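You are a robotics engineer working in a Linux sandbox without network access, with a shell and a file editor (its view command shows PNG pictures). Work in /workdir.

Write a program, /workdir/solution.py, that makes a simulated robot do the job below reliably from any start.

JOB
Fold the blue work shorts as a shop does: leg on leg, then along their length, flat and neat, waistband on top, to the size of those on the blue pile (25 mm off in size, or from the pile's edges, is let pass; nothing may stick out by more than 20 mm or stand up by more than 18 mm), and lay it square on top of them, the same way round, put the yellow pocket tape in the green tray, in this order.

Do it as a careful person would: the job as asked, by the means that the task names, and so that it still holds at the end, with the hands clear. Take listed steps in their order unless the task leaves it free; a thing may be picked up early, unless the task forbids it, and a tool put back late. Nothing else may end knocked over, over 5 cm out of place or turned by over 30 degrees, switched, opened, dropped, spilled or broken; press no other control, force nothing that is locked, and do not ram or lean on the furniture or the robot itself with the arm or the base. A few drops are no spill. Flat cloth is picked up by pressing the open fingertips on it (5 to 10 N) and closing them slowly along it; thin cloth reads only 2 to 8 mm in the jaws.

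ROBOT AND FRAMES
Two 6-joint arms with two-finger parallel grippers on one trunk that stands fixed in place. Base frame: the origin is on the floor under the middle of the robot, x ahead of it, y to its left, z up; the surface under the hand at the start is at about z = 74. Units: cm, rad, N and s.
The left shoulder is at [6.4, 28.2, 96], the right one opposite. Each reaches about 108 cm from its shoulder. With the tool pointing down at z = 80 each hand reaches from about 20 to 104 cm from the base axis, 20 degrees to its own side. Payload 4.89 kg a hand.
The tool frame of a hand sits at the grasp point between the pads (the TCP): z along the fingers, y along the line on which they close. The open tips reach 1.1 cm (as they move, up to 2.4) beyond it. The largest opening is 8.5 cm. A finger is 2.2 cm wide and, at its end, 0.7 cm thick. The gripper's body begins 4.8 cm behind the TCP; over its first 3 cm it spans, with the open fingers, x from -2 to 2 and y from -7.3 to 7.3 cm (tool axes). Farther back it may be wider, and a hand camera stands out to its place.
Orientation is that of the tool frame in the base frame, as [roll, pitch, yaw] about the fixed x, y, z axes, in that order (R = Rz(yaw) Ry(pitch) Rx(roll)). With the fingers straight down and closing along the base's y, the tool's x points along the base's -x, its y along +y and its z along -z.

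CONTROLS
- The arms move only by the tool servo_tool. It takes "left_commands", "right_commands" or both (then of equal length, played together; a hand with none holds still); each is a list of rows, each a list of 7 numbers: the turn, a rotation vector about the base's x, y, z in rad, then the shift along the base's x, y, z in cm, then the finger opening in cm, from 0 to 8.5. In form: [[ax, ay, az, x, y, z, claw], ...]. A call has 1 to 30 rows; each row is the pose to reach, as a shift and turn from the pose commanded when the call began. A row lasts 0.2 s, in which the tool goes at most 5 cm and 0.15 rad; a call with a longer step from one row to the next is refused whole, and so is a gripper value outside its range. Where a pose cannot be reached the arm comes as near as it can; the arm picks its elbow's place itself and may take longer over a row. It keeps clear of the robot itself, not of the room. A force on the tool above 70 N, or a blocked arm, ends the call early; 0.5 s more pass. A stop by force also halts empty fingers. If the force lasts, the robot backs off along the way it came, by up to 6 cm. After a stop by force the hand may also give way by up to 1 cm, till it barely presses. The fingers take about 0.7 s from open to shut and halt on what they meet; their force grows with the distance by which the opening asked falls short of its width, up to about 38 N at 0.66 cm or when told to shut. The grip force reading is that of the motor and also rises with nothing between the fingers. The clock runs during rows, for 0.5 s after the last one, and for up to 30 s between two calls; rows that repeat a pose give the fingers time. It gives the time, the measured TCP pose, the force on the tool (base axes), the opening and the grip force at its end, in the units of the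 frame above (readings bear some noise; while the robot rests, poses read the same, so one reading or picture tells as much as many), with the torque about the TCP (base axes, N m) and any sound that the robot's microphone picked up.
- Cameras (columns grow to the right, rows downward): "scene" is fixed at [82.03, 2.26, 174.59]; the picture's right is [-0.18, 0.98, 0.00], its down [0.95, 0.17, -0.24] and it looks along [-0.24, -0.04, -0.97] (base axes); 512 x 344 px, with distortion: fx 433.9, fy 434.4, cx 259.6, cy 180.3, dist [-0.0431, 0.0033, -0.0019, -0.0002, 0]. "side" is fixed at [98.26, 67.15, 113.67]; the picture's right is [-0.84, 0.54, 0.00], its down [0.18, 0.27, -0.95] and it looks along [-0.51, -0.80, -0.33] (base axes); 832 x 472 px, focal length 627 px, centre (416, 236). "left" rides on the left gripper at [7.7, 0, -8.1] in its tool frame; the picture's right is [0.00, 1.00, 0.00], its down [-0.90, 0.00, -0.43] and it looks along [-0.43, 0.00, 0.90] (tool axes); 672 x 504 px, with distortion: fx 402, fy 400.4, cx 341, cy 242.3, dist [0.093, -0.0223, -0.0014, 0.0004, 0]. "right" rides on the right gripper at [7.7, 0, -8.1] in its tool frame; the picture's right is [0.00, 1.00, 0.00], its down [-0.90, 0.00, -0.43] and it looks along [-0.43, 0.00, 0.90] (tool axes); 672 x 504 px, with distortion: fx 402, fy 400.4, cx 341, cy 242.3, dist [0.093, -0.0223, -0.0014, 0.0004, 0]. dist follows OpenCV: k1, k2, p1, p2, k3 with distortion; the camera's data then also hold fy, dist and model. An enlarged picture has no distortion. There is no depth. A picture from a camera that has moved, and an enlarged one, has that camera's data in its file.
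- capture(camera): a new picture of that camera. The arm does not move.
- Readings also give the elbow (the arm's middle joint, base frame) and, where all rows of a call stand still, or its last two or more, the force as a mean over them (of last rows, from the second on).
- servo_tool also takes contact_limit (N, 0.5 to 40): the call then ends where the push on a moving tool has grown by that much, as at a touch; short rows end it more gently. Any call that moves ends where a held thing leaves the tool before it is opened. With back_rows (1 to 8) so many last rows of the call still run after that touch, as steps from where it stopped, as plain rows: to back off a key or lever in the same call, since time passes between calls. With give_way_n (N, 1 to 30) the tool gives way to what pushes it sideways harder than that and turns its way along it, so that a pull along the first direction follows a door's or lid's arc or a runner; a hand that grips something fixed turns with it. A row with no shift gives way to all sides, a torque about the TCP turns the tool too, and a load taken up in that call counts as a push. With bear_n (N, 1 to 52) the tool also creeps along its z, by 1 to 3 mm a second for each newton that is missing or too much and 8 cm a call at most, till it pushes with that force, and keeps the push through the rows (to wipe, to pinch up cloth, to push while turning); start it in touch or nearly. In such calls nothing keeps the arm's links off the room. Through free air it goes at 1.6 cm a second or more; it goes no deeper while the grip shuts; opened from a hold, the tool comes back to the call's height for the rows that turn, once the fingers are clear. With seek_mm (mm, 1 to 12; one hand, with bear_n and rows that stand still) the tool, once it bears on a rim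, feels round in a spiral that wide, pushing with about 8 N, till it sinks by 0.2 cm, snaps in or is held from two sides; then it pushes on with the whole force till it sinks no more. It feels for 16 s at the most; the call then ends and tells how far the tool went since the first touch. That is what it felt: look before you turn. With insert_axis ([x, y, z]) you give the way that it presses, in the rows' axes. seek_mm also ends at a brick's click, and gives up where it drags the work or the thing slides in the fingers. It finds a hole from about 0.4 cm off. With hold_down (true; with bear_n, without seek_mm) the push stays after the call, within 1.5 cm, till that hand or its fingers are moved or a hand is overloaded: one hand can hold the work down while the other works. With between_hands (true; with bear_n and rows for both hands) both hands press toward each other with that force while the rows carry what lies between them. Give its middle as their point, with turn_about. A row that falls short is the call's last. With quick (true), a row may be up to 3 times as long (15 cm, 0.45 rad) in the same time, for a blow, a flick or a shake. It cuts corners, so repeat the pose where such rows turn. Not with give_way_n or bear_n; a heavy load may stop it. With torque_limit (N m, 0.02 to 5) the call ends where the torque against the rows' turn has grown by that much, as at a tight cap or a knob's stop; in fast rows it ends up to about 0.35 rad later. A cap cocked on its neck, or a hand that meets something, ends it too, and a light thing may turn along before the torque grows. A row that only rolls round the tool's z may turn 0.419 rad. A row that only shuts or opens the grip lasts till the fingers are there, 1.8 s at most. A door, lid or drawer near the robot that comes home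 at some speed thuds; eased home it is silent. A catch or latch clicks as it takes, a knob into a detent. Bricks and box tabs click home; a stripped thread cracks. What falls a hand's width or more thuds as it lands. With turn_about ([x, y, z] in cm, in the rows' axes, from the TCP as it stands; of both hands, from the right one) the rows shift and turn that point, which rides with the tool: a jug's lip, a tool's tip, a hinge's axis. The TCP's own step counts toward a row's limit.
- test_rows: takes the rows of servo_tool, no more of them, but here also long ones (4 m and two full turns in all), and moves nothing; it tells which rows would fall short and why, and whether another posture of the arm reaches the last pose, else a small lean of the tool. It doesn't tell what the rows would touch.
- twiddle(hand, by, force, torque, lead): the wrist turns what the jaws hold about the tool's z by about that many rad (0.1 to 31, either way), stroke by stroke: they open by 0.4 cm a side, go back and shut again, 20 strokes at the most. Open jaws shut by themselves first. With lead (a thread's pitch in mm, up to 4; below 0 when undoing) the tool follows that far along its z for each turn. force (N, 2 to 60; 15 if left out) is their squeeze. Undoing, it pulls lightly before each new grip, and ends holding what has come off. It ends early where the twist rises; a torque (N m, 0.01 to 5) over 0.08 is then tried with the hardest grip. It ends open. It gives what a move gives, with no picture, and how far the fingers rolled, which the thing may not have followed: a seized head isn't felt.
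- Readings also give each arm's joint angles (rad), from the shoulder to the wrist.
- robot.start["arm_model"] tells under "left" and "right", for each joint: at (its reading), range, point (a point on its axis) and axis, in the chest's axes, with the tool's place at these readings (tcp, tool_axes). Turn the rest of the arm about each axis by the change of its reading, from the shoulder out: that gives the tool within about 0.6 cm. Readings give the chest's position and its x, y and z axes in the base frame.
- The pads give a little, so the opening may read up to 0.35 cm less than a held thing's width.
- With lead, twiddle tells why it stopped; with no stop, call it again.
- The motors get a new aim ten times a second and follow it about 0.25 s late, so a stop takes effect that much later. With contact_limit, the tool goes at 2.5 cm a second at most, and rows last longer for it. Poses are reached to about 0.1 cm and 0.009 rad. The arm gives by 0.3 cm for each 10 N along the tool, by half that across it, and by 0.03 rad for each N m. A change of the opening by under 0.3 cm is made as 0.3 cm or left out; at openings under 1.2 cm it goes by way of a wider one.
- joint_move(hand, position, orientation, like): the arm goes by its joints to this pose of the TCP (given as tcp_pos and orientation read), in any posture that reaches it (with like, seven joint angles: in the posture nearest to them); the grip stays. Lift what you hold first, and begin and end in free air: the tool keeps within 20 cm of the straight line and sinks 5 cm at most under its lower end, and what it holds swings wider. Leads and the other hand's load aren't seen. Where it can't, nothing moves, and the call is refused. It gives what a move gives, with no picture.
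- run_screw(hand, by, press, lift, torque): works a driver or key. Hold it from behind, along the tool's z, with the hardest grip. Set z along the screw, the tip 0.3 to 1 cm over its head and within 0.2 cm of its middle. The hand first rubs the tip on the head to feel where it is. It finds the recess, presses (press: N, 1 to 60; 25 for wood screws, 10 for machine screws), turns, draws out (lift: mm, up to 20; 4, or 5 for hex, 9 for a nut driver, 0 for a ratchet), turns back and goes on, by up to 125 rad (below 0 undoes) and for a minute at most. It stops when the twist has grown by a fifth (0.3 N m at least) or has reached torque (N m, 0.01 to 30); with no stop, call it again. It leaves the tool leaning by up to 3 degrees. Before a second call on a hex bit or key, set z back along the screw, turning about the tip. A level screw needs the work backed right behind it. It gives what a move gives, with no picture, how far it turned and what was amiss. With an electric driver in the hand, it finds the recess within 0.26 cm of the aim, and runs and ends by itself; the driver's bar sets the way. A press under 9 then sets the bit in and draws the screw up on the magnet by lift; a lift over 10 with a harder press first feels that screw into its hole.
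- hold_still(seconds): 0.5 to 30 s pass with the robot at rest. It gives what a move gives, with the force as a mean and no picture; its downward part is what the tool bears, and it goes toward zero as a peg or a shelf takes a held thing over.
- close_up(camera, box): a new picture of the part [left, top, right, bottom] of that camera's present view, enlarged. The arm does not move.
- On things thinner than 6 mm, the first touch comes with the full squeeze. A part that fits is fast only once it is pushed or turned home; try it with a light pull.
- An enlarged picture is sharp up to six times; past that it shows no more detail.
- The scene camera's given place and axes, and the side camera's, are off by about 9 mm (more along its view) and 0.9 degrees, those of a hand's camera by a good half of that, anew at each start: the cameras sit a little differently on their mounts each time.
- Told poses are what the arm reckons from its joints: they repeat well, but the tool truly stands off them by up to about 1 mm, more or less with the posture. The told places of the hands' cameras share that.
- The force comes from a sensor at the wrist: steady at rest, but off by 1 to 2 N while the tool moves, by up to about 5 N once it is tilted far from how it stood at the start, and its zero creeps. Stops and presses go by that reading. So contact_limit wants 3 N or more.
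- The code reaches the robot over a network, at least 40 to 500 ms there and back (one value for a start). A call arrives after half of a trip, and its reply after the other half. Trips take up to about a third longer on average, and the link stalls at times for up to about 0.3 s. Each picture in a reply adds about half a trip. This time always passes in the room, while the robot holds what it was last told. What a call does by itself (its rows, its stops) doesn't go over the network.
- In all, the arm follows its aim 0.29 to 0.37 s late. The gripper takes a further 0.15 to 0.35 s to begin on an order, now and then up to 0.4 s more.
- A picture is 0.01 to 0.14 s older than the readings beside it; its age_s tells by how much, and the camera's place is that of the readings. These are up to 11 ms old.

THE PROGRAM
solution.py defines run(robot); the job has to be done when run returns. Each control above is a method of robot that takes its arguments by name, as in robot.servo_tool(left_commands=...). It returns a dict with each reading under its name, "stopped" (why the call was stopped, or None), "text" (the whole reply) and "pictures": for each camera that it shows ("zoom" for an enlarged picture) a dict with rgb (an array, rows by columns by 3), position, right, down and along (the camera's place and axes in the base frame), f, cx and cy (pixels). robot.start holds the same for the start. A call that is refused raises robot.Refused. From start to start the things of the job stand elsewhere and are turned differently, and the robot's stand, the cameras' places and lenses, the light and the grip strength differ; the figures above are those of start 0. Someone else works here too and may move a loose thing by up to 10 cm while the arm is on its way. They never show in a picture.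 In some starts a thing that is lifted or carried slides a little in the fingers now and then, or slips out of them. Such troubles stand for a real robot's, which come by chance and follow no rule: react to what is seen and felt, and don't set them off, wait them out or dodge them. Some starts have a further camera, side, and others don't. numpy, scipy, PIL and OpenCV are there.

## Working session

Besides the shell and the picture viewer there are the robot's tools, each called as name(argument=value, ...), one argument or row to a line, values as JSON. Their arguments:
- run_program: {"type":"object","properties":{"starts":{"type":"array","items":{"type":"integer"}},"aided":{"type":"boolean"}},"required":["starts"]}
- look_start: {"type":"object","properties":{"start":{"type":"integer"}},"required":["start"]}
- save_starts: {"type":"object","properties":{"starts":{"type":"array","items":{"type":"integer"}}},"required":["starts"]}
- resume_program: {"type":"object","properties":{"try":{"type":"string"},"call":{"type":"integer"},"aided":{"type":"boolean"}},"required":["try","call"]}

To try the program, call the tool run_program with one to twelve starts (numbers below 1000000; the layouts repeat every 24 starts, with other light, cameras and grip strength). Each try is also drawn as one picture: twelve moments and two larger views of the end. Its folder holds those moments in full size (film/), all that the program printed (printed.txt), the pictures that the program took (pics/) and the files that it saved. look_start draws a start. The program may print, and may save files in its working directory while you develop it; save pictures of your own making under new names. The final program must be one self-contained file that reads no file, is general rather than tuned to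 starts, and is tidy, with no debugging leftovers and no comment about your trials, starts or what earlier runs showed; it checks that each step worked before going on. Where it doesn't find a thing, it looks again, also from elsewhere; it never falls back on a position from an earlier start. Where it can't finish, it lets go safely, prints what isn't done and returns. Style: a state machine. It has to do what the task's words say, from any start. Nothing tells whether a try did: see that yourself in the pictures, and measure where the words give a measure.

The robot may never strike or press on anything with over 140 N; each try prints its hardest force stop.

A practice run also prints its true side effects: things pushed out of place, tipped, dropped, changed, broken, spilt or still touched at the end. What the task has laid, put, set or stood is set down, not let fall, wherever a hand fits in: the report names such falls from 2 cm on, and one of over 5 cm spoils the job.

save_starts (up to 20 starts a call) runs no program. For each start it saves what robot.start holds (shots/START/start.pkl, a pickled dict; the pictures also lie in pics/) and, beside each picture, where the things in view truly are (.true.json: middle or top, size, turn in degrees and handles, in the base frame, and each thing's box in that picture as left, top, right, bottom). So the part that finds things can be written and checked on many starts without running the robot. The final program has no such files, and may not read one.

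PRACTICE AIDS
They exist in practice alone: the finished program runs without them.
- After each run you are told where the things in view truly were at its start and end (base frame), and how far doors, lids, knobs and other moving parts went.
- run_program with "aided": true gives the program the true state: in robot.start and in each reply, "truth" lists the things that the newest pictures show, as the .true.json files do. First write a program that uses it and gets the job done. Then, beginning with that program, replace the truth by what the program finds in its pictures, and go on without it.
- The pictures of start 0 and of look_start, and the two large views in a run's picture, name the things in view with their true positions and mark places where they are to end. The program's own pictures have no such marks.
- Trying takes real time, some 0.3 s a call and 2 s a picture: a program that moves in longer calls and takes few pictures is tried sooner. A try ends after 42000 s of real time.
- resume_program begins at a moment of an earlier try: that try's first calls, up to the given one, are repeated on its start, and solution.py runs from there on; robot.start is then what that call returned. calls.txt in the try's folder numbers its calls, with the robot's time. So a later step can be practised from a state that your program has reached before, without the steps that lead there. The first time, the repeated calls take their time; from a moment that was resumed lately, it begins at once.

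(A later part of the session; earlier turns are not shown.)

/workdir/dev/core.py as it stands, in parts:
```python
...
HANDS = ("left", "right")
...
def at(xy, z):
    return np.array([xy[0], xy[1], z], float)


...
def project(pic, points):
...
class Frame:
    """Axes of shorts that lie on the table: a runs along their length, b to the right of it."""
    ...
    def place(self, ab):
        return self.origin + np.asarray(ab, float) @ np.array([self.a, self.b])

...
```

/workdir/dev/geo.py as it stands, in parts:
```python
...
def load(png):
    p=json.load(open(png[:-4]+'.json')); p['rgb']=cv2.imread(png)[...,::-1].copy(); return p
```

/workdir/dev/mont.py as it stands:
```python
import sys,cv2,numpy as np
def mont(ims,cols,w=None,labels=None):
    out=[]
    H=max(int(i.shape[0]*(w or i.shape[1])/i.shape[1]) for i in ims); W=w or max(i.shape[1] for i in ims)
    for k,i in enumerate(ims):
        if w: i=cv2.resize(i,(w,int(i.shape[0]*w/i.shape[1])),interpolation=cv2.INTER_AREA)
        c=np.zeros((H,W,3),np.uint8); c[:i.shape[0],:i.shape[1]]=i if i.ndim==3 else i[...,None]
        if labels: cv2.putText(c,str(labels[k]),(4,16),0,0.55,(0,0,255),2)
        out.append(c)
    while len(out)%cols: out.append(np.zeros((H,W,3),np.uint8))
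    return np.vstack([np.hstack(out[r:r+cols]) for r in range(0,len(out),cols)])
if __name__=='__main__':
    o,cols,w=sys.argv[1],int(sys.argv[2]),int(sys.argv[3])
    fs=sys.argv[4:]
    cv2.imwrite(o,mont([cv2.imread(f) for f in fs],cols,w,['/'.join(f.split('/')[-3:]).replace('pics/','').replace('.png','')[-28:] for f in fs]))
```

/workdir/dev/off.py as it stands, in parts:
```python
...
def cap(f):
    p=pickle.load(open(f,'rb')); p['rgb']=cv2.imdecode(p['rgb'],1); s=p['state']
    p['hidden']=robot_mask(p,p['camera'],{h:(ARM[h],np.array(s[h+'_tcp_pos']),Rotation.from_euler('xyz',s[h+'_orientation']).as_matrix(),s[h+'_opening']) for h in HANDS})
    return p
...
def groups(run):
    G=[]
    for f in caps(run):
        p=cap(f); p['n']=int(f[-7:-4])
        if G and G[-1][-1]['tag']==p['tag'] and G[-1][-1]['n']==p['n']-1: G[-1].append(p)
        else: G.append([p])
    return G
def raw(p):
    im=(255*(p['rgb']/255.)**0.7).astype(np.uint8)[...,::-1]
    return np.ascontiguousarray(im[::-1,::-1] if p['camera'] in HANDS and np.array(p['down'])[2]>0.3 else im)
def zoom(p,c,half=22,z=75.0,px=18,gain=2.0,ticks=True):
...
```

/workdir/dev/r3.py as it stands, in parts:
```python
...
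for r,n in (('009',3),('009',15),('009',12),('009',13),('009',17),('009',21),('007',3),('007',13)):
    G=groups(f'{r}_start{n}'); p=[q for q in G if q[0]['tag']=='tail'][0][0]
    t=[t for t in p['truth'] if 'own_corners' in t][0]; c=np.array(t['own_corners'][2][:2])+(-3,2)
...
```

View /workdir/runs/009_start17/film.png

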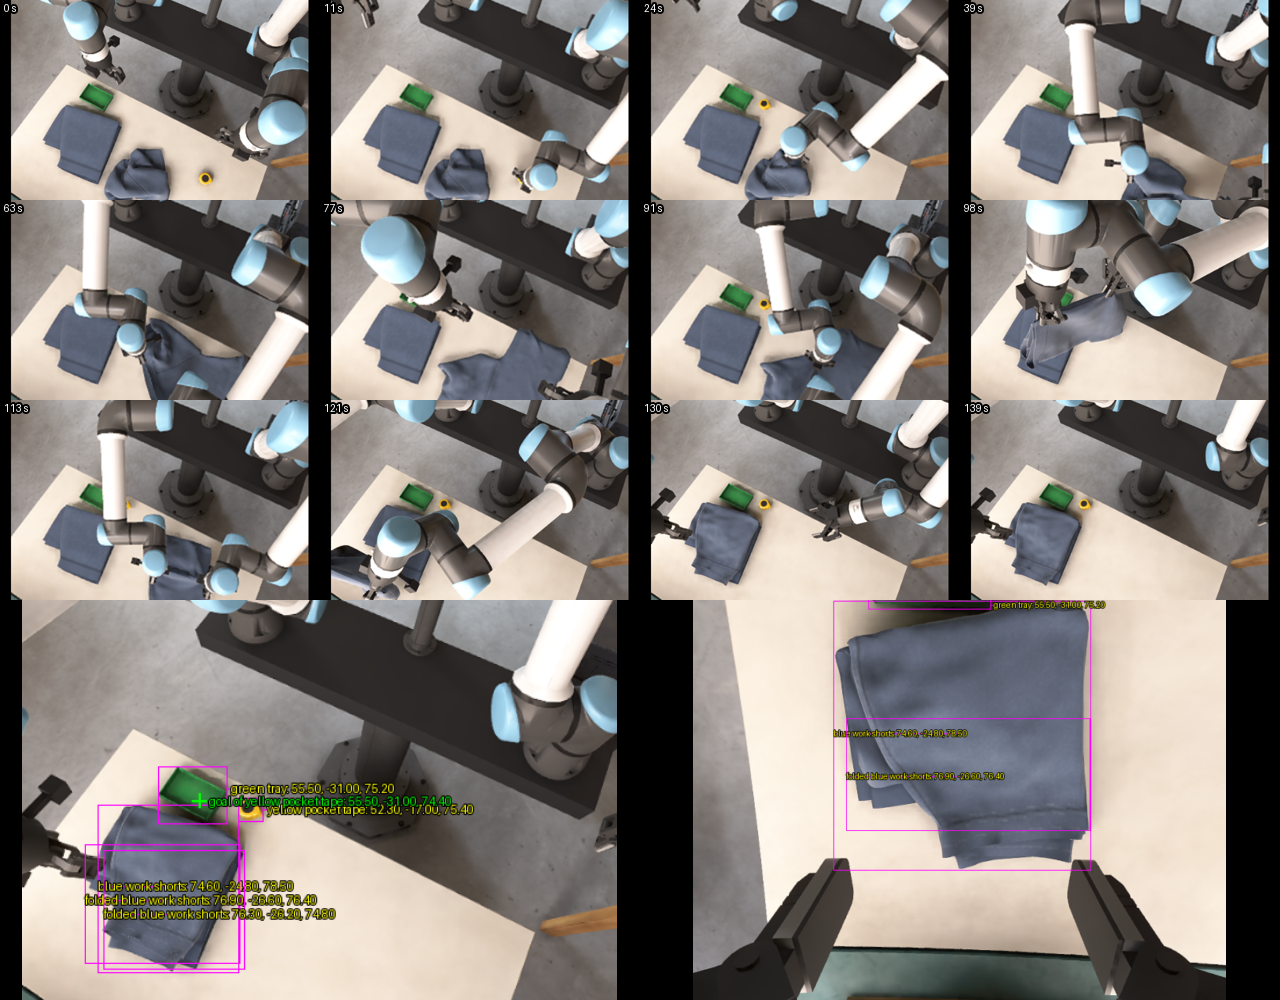

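```bash
cd /workdir/runs; for s in 17 15 12 13; do echo "--- $s"; awk '/^==/{t=$2} /own/{last[t]=$0; if(!(t in seen)){seen[t]=1; order[++n]=t}} END{for(i=1;i<=n;i++) print order[i], last[order[i]]}' 009_start$s/log.txt | tail -9 | sed 's/  */ /g'; done; python3 - <<'E'
import json
for cam in ('scene',):
    for t in json.load(open(f'/workdir/shots/17/pics/000_{cam}.true.json'))['things']: print(t)
E
```

```text
--- 17
lay3 own [[44.1, 44.1, 69.9], [90.9, 6.2, 74.2], [90.1, 2.5, 74.2], [88.8, 36.7, 75.1]] neck [89.4, 18.9, 74.3] top 79.9 open 0.64
pinchCK own [[44.1, 43.9, 70.1], [90.9, 6.9, 74.2], [89.9, 3.2, 74.7], [89.3, 35.7, 75.1]] neck [89.3, 19.3, 76.1] top 79.5 open 0.63
hangCK own [[55.9, 3.9, 74.9], [57.3, -5.1, 77.2], [81.9, -13.8, 109.9], [83.9, -9.8, 110.0]] neck [73.9, -9.0, 124.6] top 124.6 open 0.13
lay4 own [[55.0, 3.8, 74.1], [58.5, 4.7, 78.0], [96.4, 22.0, 77.1], [97.8, 24.8, 75.2]] neck [93.1, 39.1, 77.2] top 78.4 open 0.46
pinchKM own [[56.6, 4.0, 74.1], [60.4, 5.6, 78.0], [94.1, 21.7, 77.7], [96.1, 24.1, 75.3]] neck [91.1, 38.1, 77.6] top 78.5 open 0.42
hangKM own [[94.2, -36.4, 88.9], [89.8, -35.1, 97.2], [99.2, -26.6, 80.6], [94.4, -26.3, 77.0]] neck [97.7, -12.1, 78.0] top 107.6 open 0.13
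onpile own [[81.3, -38.7, 78.3], [71.0, -39.0, 78.1], [90.3, -27.9, 80.7], [92.9, -26.5, 77.0]] neck [90.4, -12.6, 80.8] top 80.9 open 0.31
release [{'name': 'blue work shorts', 'centre': [74.6, -24.8, 78.6], 'corners': [[60.6, -14.9, 78.5], [66.2, -41.0, 79.9], [93.3, -26.5, 77.8], [90.8, -11.7, 78.0]], 'top_z': 81.4, 'own_corners': [[81.3, -38.6, 78.2], [71.0, -38.8, 78.3], [90.4, -27.9, 80.6], [93.0, -26.5, 77.0]], 'lies_open': 0.31, 'neck': [90.4, -12.5, 80.8]}, {'name': 'yellow pocket tape', 'centre': [52.3, -17.0, 75.4], 'size': [5.0, 4.8, 2.8], 'yaw': 139.0, 'tilt': 0, 'foot_top_z': [74.0, 76.8]}, {'name': 'green tray', 'top': [55.5, -31.0, 74.4], 'size': [13.0, 7.6], 'yaw': -90.0}, {'name': 'folded blue work shorts', 'centre': [76.9, -26.6, 76.4], 'size': [31.7, 27.8, 1.6], 'yaw': -79.0, 'tilt': 0, 'foot_top_z': [75.6, 77.2]}, {'name': 'folded blue work shorts', 'centre': [76.3, -26.2, 74.8], 'size': [31.7, 27.8, 1.6], 'yaw': -82.0, 'tilt': 0, 'foot_top_z': [73.7, 75.8]}, {'name': 'green tray', 'centre': [55.5, -31.0, 75.2], 'size': [14.0, 8.5, 2.4], 'yaw': -90.0, 'tilt': 0, 'foot_top_z': [74.0, 76.4]}]
pat own [[81.3, -38.6, 78.2], [71.0, -38.8, 78.3], [90.4, -27.9, 80.6], [93.0, -26.5, 77.0]] neck [90.4, -12.5, 80.8] top 81.3 open 0.31
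--- 15
lay3 own [[49.3, 34.8, 71.7], [57.6, -16.4, 75.6], [101.1, -1.9, 74.4], [95.8, 34.6, 75.1]] neck [98.3, 16.9, 74.2] top 76.7 open 0.9
pinchCK own [[49.3, 34.7, 72.2], [57.8, -16.0, 75.6], [101.5, 0.0, 74.5], [96.2, 33.1, 75.2]] neck [98.3, 16.3, 75.3] top 77.0 open 0.89
hangCK own [[51.0, -13.2, 75.9], [50.4, -20.1, 77.1], [79.4, -30.0, 110.6], [80.3, -27.5, 109.4]] neck [71.2, -25.8, 124.8] top 125.5 open 0.11
lay4 own [[54.8, 1.0, 74.5], [57.4, 0.3, 76.4], [101.8, 14.3, 75.6], [101.0, 13.5, 74.9]] neck [100.2, 31.4, 74.8] top 77.6 open 0.48
pinchKM own [[56.0, 0.4, 74.7], [59.1, 1.0, 77.4], [100.9, 14.4, 75.8], [100.1, 13.7, 74.9]] neck [98.9, 31.6, 75.2] top 78.3 open 0.47
hangKM own [[103.4, -5.1, 74.1], [93.7, -43.1, 90.6], [98.2, -30.4, 77.9], [97.9, -14.8, 74.1]] neck [97.8, -21.5, 78.5] top 106.6 open 0.15
onpile own [[99.3, -2.3, 77.1], [79.6, -43.5, 77.4], [97.7, -31.8, 76.8], [98.7, -12.3, 74.5]] neck [96.5, -17.9, 80.7] top 82.8 open 0.39
release [{'name': 'blue work shorts', 'centre': [83.7, -20.4, 77.8], 'corners': [[69.3, -45.0, 78.6], [97.7, -31.8, 76.7], [99.4, -2.4, 76.7], [69.9, -15.4, 78.1]], 'top_z': 82.7, 'own_corners': [[99.4, -2.4, 76.7], [79.6, -43.5, 77.4], [97.7, -31.8, 76.7], [98.7, -12.4, 74.4]], 'lies_open': 0.4, 'neck': [96.7, -17.9, 80.7]}, {'name': 'yellow pocket tape', 'centre': [57.9, -21.5, 75.4], 'size': [5.0, 4.8, 2.8], 'yaw': -37.0, 'tilt': 0, 'foot_top_z': [74.0, 76.8]}, {'name': 'green tray', 'top': [60.5, -36.0, 74.4], 'size': [13.0, 7.6], 'yaw': -90.0}, {'name': 'folded blue work shorts', 'centre': [82.1, -30.8, 76.4], 'size': [31.7, 27.8, 1.6], 'yaw': -89.0, 'tilt': 0, 'foot_top_z': [75.6, 77.2]}, {'name': 'folded blue work shorts', 'centre': [81.3, -31.0, 74.8], 'size': [31.7, 27.8, 1.6], 'yaw': -92.0, 'tilt': 0, 'foot_top_z':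 [73.7, 75.8]}, {'name': 'green tray', 'centre': [60.5, -36.0, 75.2], 'size': [14.0, 8.5, 2.4], 'yaw': -90.0, 'tilt': 0, 'foot_top_z': [74.0, 76.4]}]
pat own [[99.4, -2.4, 76.7], [79.6, -43.5, 77.4], [97.7, -31.8, 76.7], [98.7, -12.4, 74.4]] neck [96.7, -17.9, 80.7] top 82.7 open 0.4
--- 12
pinchCK own [[51.6, 37.2, 75.4], [52.6, -11.0, 74.7], [97.4, -6.7, 74.4], [97.8, 26.7, 75.1]] neck [96.9, 10.4, 75.8] top 77.1 open 0.88
hangCK own [[64.5, -13.8, 77.1], [66.7, -26.6, 77.4], [101.7, -18.0, 105.4], [101.1, -14.5, 104.7]] neck [93.4, -16.9, 120.6] top 120.8 open 0.13
lay4 own [[59.6, 2.1, 75.7], [59.8, -5.0, 75.8], [96.9, 22.7, 76.4], [97.2, 24.3, 74.6]] neck [89.4, 39.3, 76.0] top 79.0 open 0.43
pinchKM own [[60.2, 2.7, 75.8], [60.8, -4.0, 76.2], [96.4, 22.8, 76.9], [97.0, 24.2, 74.7]] neck [88.8, 38.9, 76.6] top 78.9 open 0.42
hangKM own [[81.4, -13.5, 74.1], [93.9, -51.9, 89.3], [98.7, -39.5, 77.8], [92.1, -22.5, 74.1]] neck [90.7, -24.5, 77.3] top 106.9 open 0.16
onpile own [[81.6, -12.6, 74.1], [81.5, -50.4, 77.9], [97.0, -40.9, 77.6], [92.1, -22.5, 74.1]] neck [90.8, -24.7, 77.3] top 83.0 open 0.35
release own [[81.6, -12.6, 74.1], [81.5, -50.5, 77.8], [97.0, -40.9, 77.5], [92.1, -22.5, 74.1]] neck [90.8, -24.7, 77.3] top 83.0 open 0.35
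pull [{'name': 'blue work shorts', 'centre': [85.5, -28.4, 78.0], 'corners': [[67.5, -47.7, 78.9], [82.0, -51.4, 78.7], [97.7, -16.3, 74.5], [81.7, -11.3, 74.9]], 'top_z': 82.6, 'own_corners': [[81.6, -12.6, 74.1], [81.5, -50.4, 77.9], [97.0, -40.8, 77.4], [92.1, -22.5, 74.1]], 'lies_open': 0.36, 'neck': [90.8, -24.7, 77.3]}, {'name': 'yellow pocket tape', 'centre': [53.6, -21.9, 75.4], 'size': [5.0, 4.8, 2.8], 'yaw': 56.0, 'tilt': 0, 'foot_top_z': [74.0, 76.8]}, {'name': 'green tray', 'top': [55.5, -36.0, 74.4], 'size': [13.0, 7.6], 'yaw': -90.0}, {'name': 'folded blue work shorts', 'centre': [82.1, -37.1, 76.4], 'size': [31.7, 27.8, 1.6], 'yaw': -108.0, 'tilt': 0, 'foot_top_z': [75.6, 77.2]}, {'name': 'folded blue work shorts', 'centre': [82.4, -35.8, 74.8], 'size': [31.7, 27.8, 1.6], 'yaw': -110.0, 'tilt': 0, 'foot_top_z': [73.7, 75.8]}, {'name': 'green tray', 'centre': [55.5, -36.0, 75.2], 'size': [14.0, 8.5, 2.4], 'yaw': -90.0, 'tilt': 0, 'foot_top_z': [74.0, 76.4]}]
pat own [[81.6, -12.6, 74.1], [81.5, -50.4, 77.9], [97.0, -40.8, 77.4], [92.1, -22.5, 74.1]] neck [90.8, -24.7, 77.3] top 82.6 open 0.36
--- 13
lay3 own [[53.7, 36.6, 75.3], [94.9, -3.6, 75.1], [99.0, -8.5, 75.0], [99.0, 26.0, 75.2]] neck [97.9, 8.3, 74.8] top 78.0 open 0.66
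pinchCK own [[53.7, 36.2, 75.4], [94.7, -3.0, 75.1], [98.9, -7.4, 75.1], [99.2, 24.7, 75.3]] neck [97.7, 9.1, 75.5] top 77.7 open 0.65
hangCK own [[63.2, -19.4, 76.4], [61.7, -23.7, 77.1], [87.2, -18.8, 114.0], [84.6, -15.1, 114.2]] neck [78.6, -23.1, 128.1] top 128.6 open 0.1
lay4 own [[63.2, -4.1, 74.1], [60.7, -4.9, 76.1], [95.4, 27.6, 76.7], [95.7, 31.1, 74.6]] neck [87.0, 42.8, 76.0] top 77.6 open 0.48
pinchKM own [[63.8, -3.7, 74.1], [61.2, -2.9, 76.4], [94.3, 27.3, 76.9], [94.7, 30.9, 74.7]] neck [85.8, 42.2, 76.6] top 77.8 open 0.46
hangKM own [[89.9, -13.6, 74.1], [98.3, -44.1, 85.5], [100.9, -36.6, 81.0], [93.6, -18.2, 75.8]] neck [97.2, -26.9, 80.9] top 107.5 open 0.14
onpile own [[86.0, -12.5, 74.1], [88.4, -46.1, 78.4], [96.8, -39.5, 79.1], [92.6, -18.1, 75.6]] neck [97.5, -24.9, 79.9] top 83.5 open 0.33
release [{'name': 'blue work shorts', 'centre': [85.6, -27.1, 78.7], 'corners': [[70.4, -44.2, 78.9], [88.4, -46.2, 78.4], [100.1, -18.7, 79.5], [73.8, -18.9, 79.4]], 'top_z': 83.5, 'own_corners': [[86.0, -12.5, 74.1], [88.4, -46.2, 78.4], [96.8, -39.5, 79.0], [92.6, -18.0, 75.6]], 'lies_open': 0.33, 'neck': [97.6, -25.0, 79.8]}, {'name': 'yellow pocket tape', 'centre': [53.1, -21.5, 75.4], 'size': [5.0, 4.8, 2.8], 'yaw': 39.0, 'tilt': 0, 'foot_top_z': [74.0, 76.8]}, {'name': 'green tray', 'top': [55.5, -36.0, 74.4], 'size': [13.0, 7.6], 'yaw': -90.0}, {'name': 'folded blue work shorts', 'centre': [84.9, -35.3, 76.4], 'size': [31.7, 27.8, 1.6], 'yaw': -98.0, 'tilt': 0, 'foot_top_z': [75.6, 77.2]}, {'name': 'folded blue work shorts', 'centre': [84.4, -34.6, 74.8], 'size': [31.7, 27.8, 1.6], 'yaw': -100.0, 'tilt': 0, 'foot_top_z': [73.7, 75.8]}, {'name': 'green tray', 'centre': [55.5, -36.0, 75.2], 'size': [14.0, 8.5, 2.4], 'yaw': -90.0, 'tilt': 0, 'foot_top_z':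 [74.0, 76.4]}]
pat own [[86.0, -12.5, 74.1], [88.4, -46.2, 78.4], [96.8, -39.5, 79.0], [92.6, -18.0, 75.6]] neck [97.6, -25.0, 79.8] top 83.5 open 0.34
{'name': 'blue work shorts', 'centre': [79.1, 6.2, 76.6], 'corners': [[62.9, 8.0, 75.1], [80.0, -5.5, 77.2], [94.7, 0.8, 74.5], [80.5, 20.7, 75.0]], 'top_z': 82.0, 'own_corners': [[81.0, 14.0, 74.1], [83.8, -3.4, 74.1], [78.5, 7.2, 76.1], [81.4, 8.5, 76.8]], 'lies_open': 0.21, 'neck': [82.4, 13.7, 76.4], 'box': [160, 255, 274, 364]}
{'name': 'yellow pocket tape', 'centre': [65.0, 30.6, 75.4], 'size': [5.0, 4.8, 2.8], 'yaw': 138.0, 'tilt': 0, 'foot_top_z': [74.0, 76.8], 'box': [323, 296, 347, 317]}
{'name': 'green tray', 'top': [55.5, -31.0, 74.4], 'size': [13.0, 7.6], 'yaw': -90.0}
{'name': 'green tray', 'centre': [55.5, -31.0, 75.2], 'size': [14.0, 8.5, 2.4], 'yaw': -90.0, 'tilt': 0, 'foot_top_z': [74.0, 76.4], 'box': [117, 143, 176, 192]}
{'name': 'folded blue work shorts', 'centre': [76.9, -26.6, 76.4], 'size': [31.7, 27.8, 1.6], 'yaw': -79.0, 'tilt': 0, 'foot_top_z': [75.6, 77.2], 'box': [54, 180, 187, 312]}
{'name': 'folded blue work shorts', 'centre': [76.3, -26.2, 74.8], 'size': [31.7, 27.8, 1.6], 'yaw': -82.0, 'tilt': 0, 'foot_top_z': [73.7, 75.8], 'box': [70, 215, 191, 317]}
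```

```bash
cd /workdir/dev; cat > r5.py <<'E'
from off import *
G=groups('009_start17')
ims=[];L=[]
for g in G:
    for p in g:
        if p['n']>=52: ims.append(raw(p)); L.append(f"{p['n']} {p['tag']} {p['camera']}")
cv2.imwrite('m1.png',mont(ims,4,500,L))
E
python3 r5.py
```

```text
(no output)
```

View /workdir/dev/m1.png

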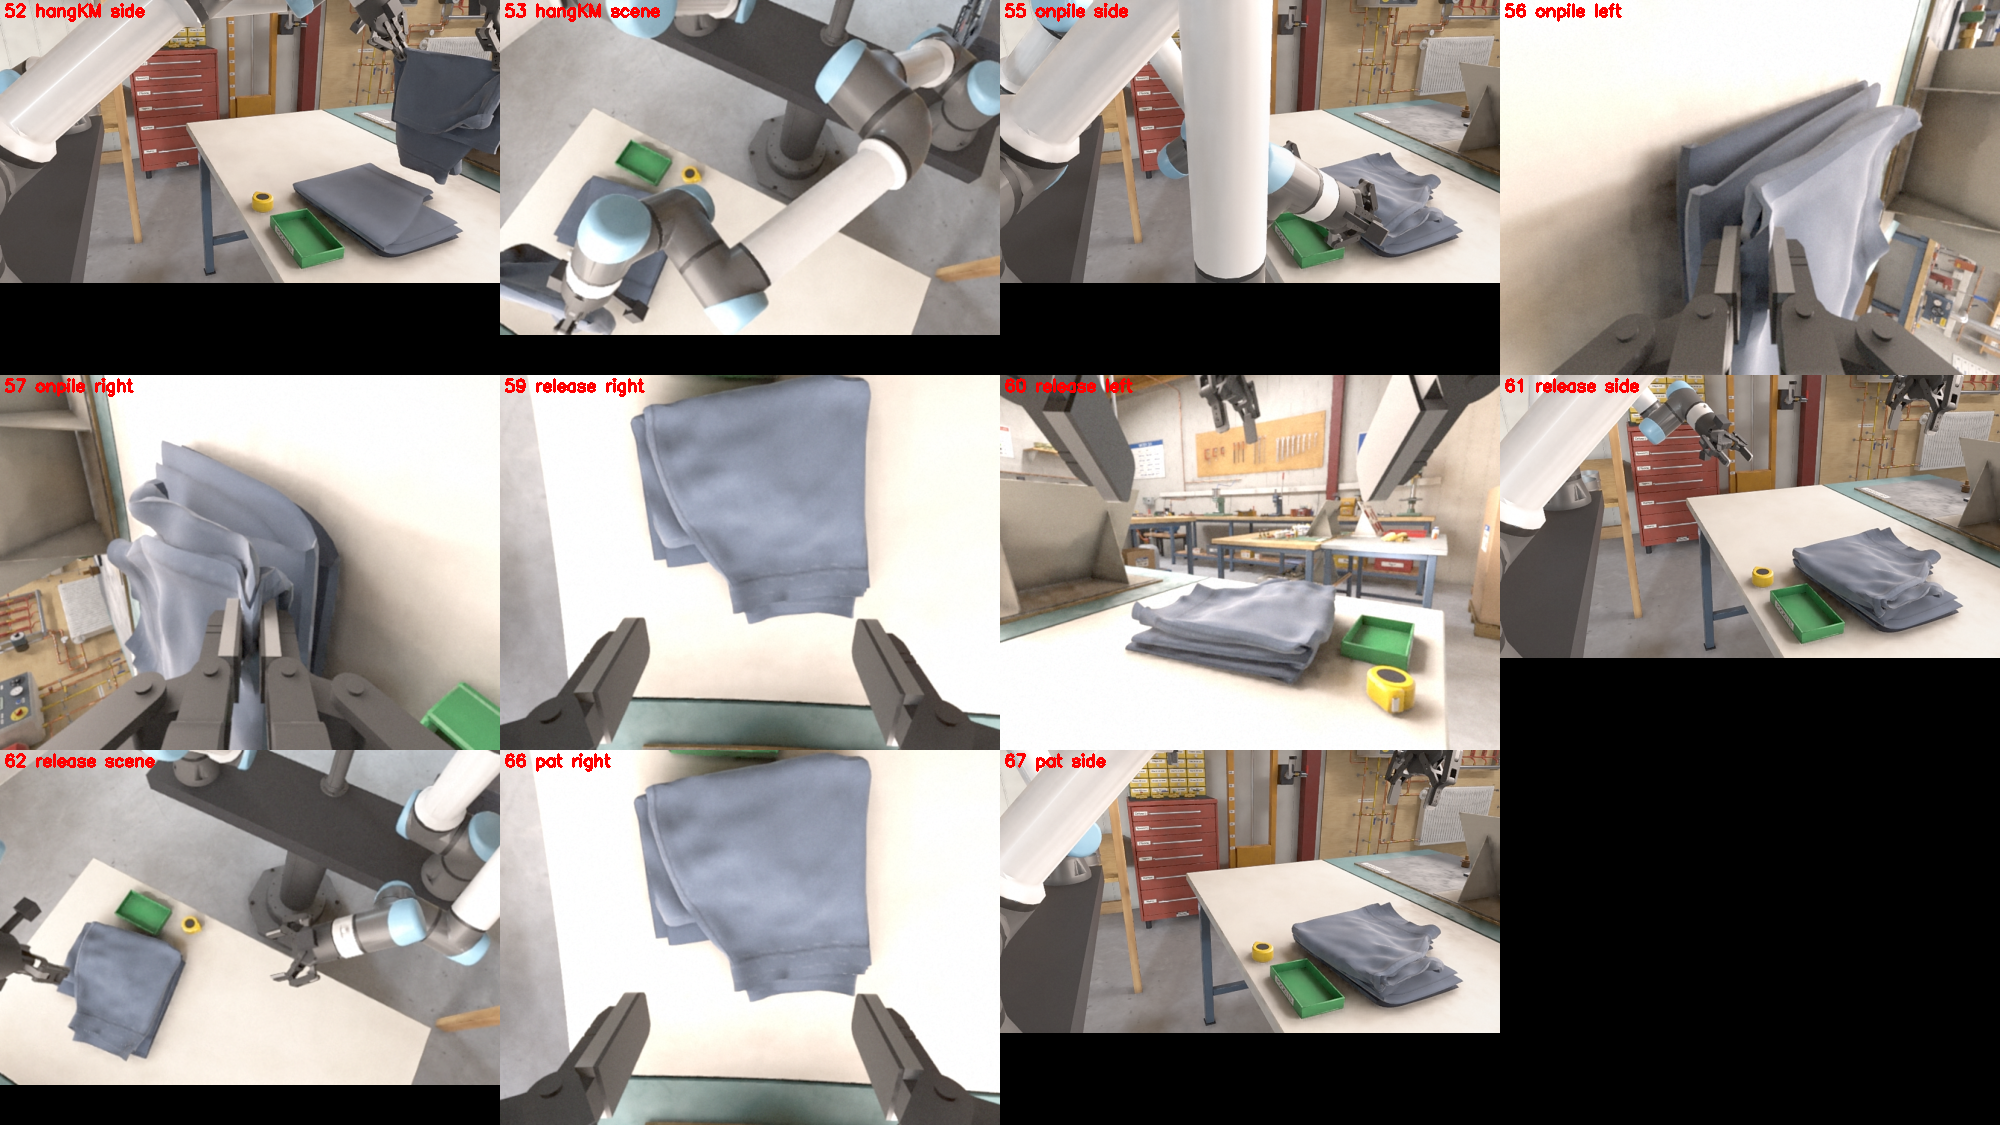

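```bash
cd /workdir/dev; cat > r5.py <<'E'
from off import *
P=Frame((60.8,-13.7),9.2)
ims=[]
for n,box,k in ((60,(130,250,500,440),5),(61,(450,230,800,420),5)):
    p=cap(f'/workdir/runs/009_start17/cap{n:03d}.pkl')
    im=np.ascontiguousarray(p['rgb'][...,::-1]); im=cv2.resize(im,None,fx=k,fy=k,interpolation=cv2.INTER_CUBIC)
    for z,col in ((74,(0,0,0)),(77.2,(0,160,0)),(78.8,(0,255,255)),(80.6,(0,0,255))):
        for line in ([(a,0.5) for a in np.arange(0,28,2)],[(0,b) for b in np.arange(0,28,2)]):
            px,_=project(p,[at(P.place(q),z) for q in line])
            for u in px: cv2.circle(im,(int((u[0]+.5)*k),int((u[1]+.5)*k)),3,col,-1)
    flip=p['camera'] in HANDS and np.array(p['down'])[2]>0.3
    if flip: im=im[::-1,::-1]
    ims.append(np.ascontiguousarray(im[box[1]*k:box[3]*k,box[0]*k:box[2]*k]))
cv2.imwrite('m1.png',mont(ims,1,1500))
E
python3 r5.py
```

```text
(no output)
```

View /workdir/dev/m1.png

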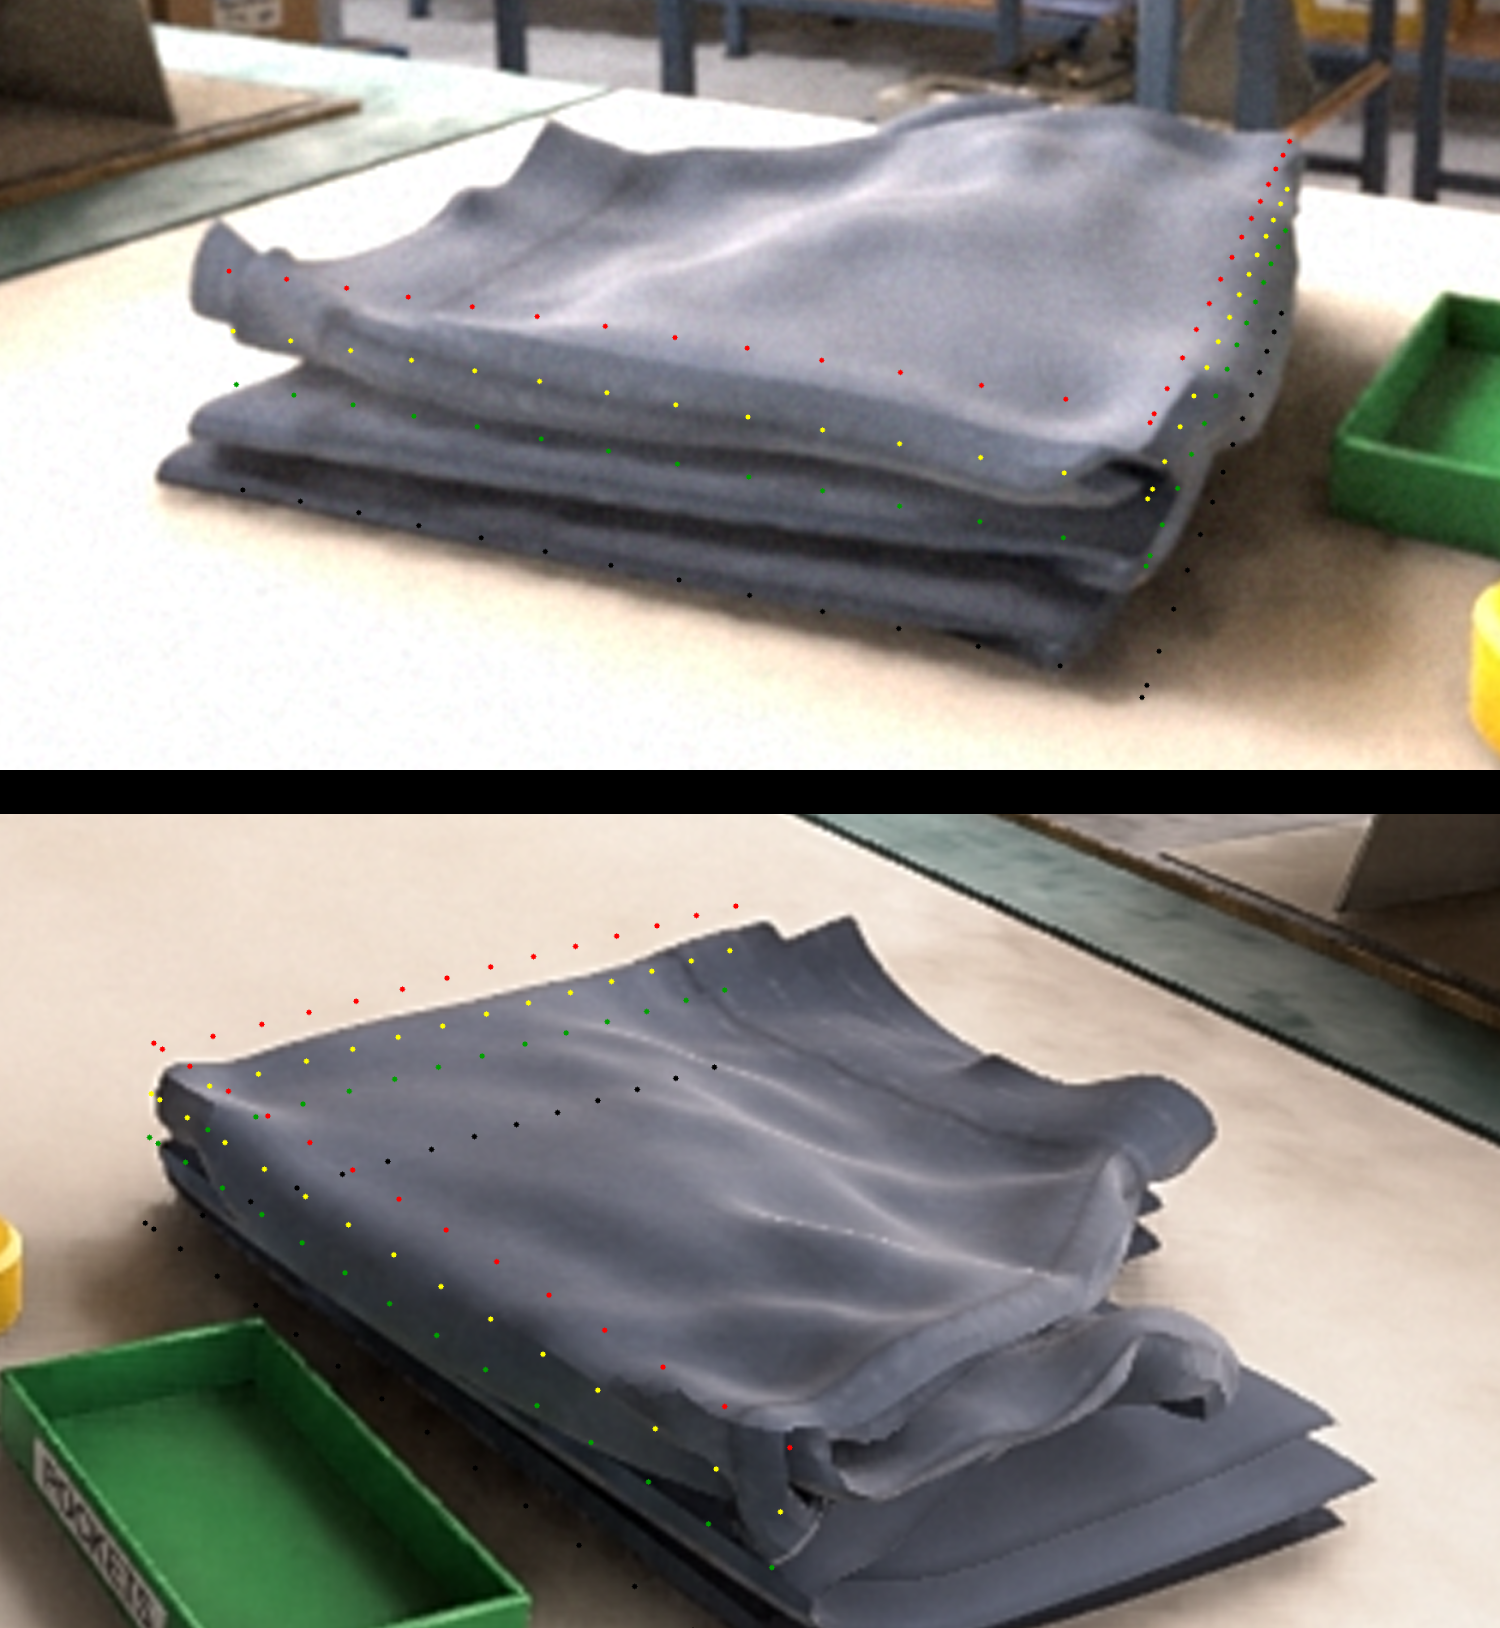

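```bash
cd /workdir/dev; for r in 007 009; do for d in ../runs/${r}_*; do echo $d $(grep -h "^span" $d/log.txt | tr '\n' ' ' | cut -c1-200); done; done; cat > r5.py <<'E'
from off import *
ims=[]
for r,n in (('009',3),('009',15),('009',12),('009',13),('009',17),('009',21)):
    G=groups(f'{r}_start{n}')
    for k,g in enumerate(q for q in G if q[0]['tag']=='lay2'):
        g=[p for p in g if p['camera'] in HANDS]
        t=[t for t in g[-1]['truth'] if 'own_corners' in t][0]; c=np.array(t['centre'][:2])
        im=zoom(g,c,(32,38),z=74.7,px=9,gain=2.5); cv2.putText(im,f'{r} {n} {k}',(30,560),0,1,(0,0,0),2); ims.append(im)
cv2.imwrite('m1.png',mont(ims,4,500)); print(len(ims))
E
python3 r5.py
```

```text
../runs/007_start12
../runs/007_start13 span 43.50240108315862 span 30.000608327165633
../runs/007_start15 span 45.70064003928173 span 30.270958029107703
../runs/007_start16 span 51.66196376445634 span 56.36331519703219 span 25.962114705855534 span 24.491020803551656
../runs/007_start19 span 37.76019200163051 span 30.38004114546259
../runs/007_start3 span 43.63253144157465 span 32.0250729897685
../runs/009_start12 span 43.697142503519814 span 33.79278721756052 span 22.970747664899097 {'left': np.float64(1.5994030210707204), 'right': np.float64(1.5994030210707169)} span 24.09987619508011 {'left': np.float64(-180
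../runs/009_start13 span 43.70411942431221 span 29.599516049500117 span 22.099835515376974 {'left': np.float64(1.6704251501511473), 'right': np.float64(1.670425150151151)} span 20.695278747338037 {'left': np.float64(-180
../runs/009_start15 span 44.637979234573955 span 34.12797756314247 span 22.191294429286604 {'left': np.float64(3.63480930618101), 'right': np.float64(3.6348093061810207)} span 23.81781715387329 {'left': np.float64(-179.6
../runs/009_start17 span 44.057666125113116 span 27.85959693837212 span 21.706189926148873 {'left': np.float64(0.8145212946896079), 'right': np.float64(0.8145212946896025)} span 21.5359630468569 {'left': np.float64(-180.
../runs/009_start21 span 40.574726168344576 span 49.77790131572065 span 62.22070260467095 span 66.86036355919686
../runs/009_start3 span 44.34592221906987 span 57.62692877019611 span 59.679408389527566 span 58.538793687616746
12
```

View /workdir/dev/m1.png

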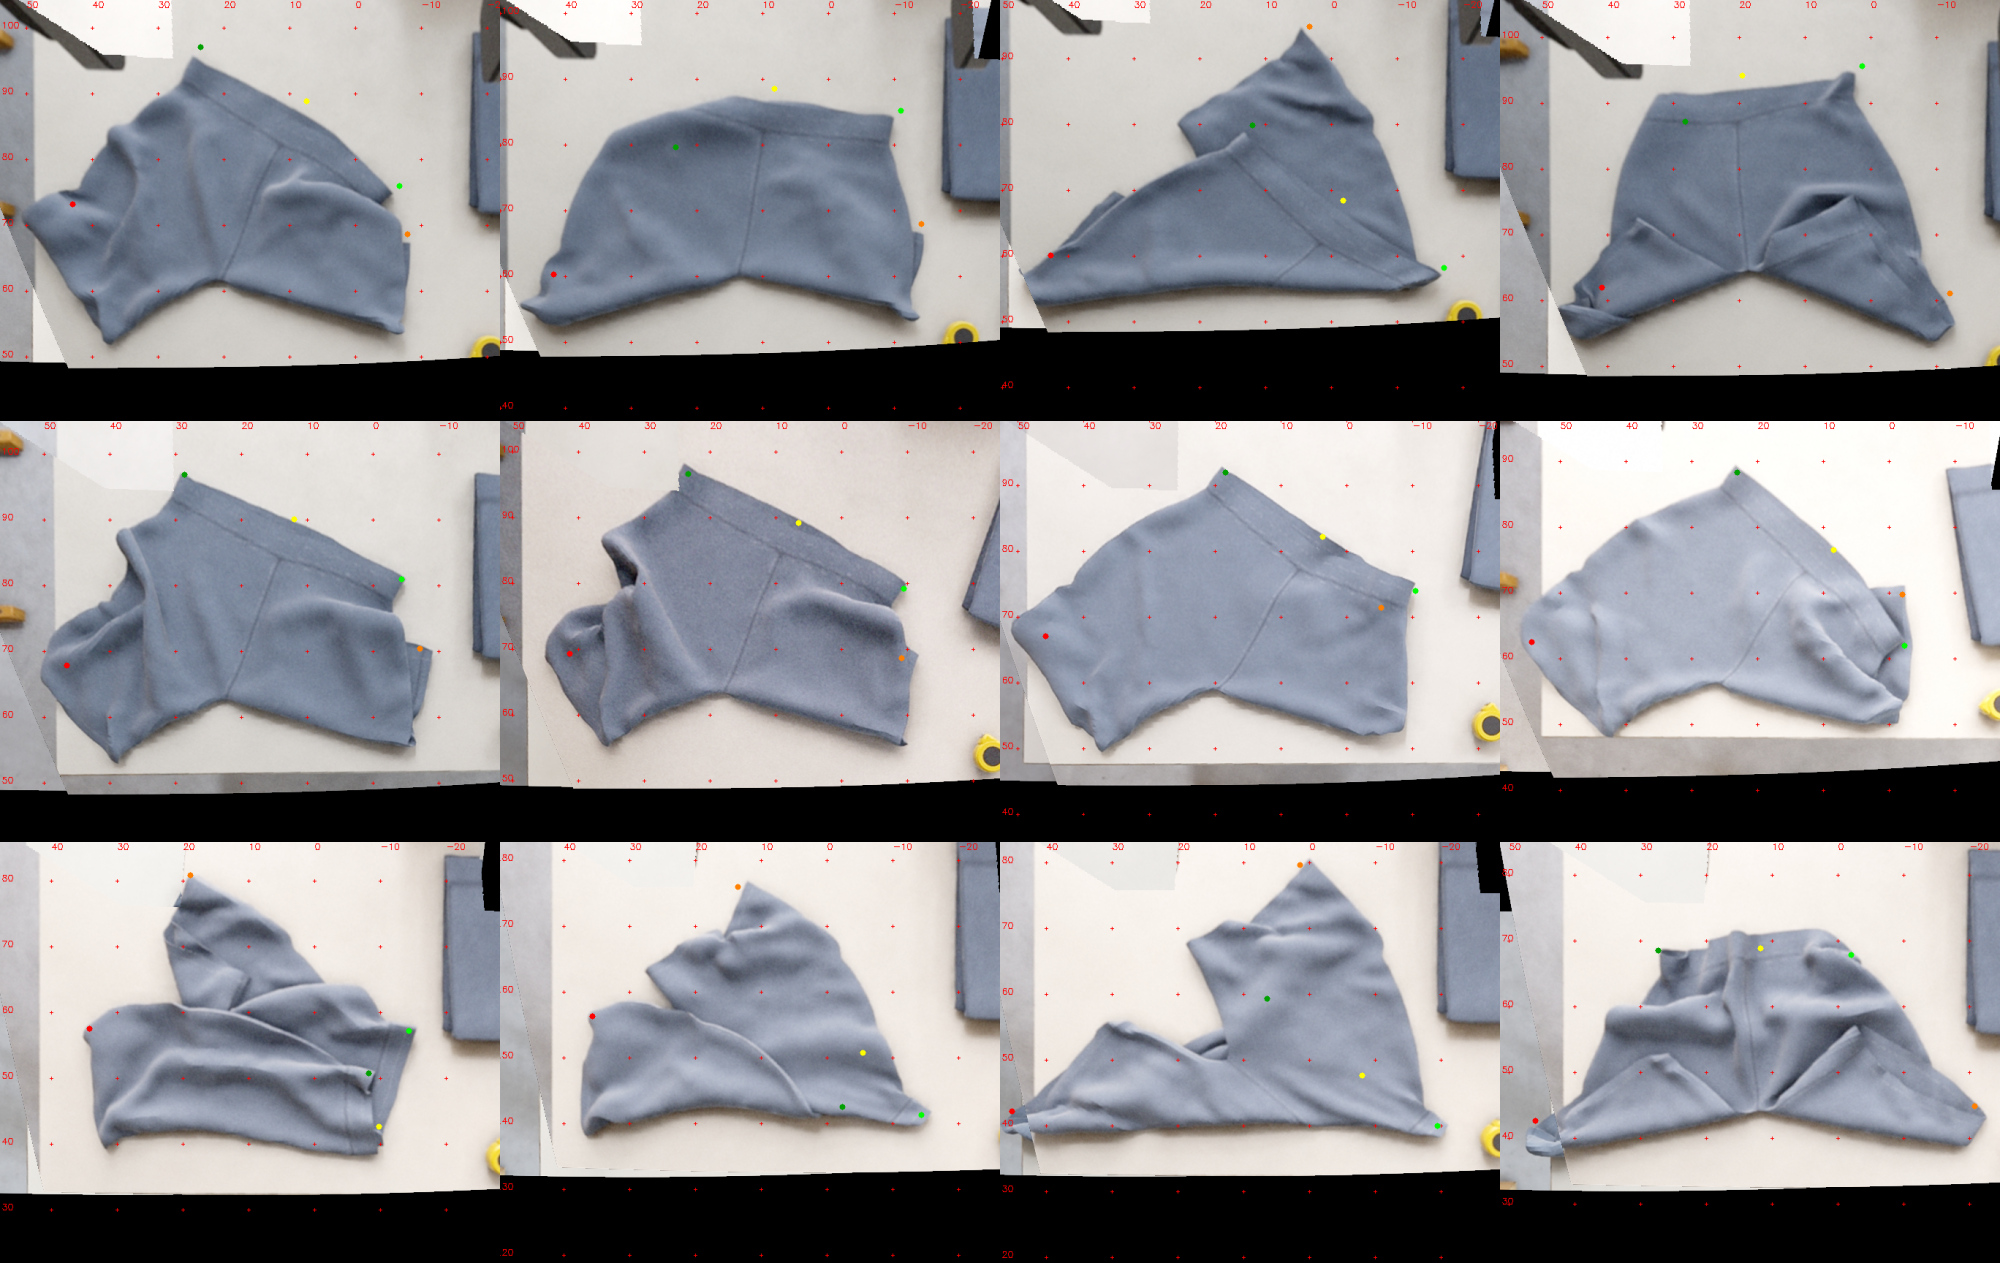

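```bash
cd /workdir/dev; cat > r5.py <<'E'
from off import *
ims=[];L=[]
for n in (15,12,17):
    G=groups(f'009_start{n}')
    for g in G:
        for p in g:
            if p['camera']=='side' and p['tag'] in('lay3','hangCK','lay4'):
                t=[t for t in p['truth'] if 'own_corners' in t][0]
                px,_=project(p,np.array(t['own_corners']+[t['neck']])); c=(px.min(0)+px.max(0))/2; w=max((px.max(0)-px.min(0))*[.62,1.0]); w=min(w,400)
                M=np.array([[330/w,0,330-c[0]*330/w],[0,330/w,210-c[1]*330/w]])
                ims.append(cv2.warpAffine(raw(p),M,(660,420),flags=cv2.INTER_CUBIC)); L.append(f"{n} {p['tag']}")
cv2.imwrite('m1.png',mont(ims,3,660,L)); print(L)
E
python3 r5.py
```

```text
['15 lay3', '15 hangCK', '15 lay4', '12 lay3', '12 hangCK', '12 lay4', '17 lay3', '17 hangCK', '17 lay4']
```

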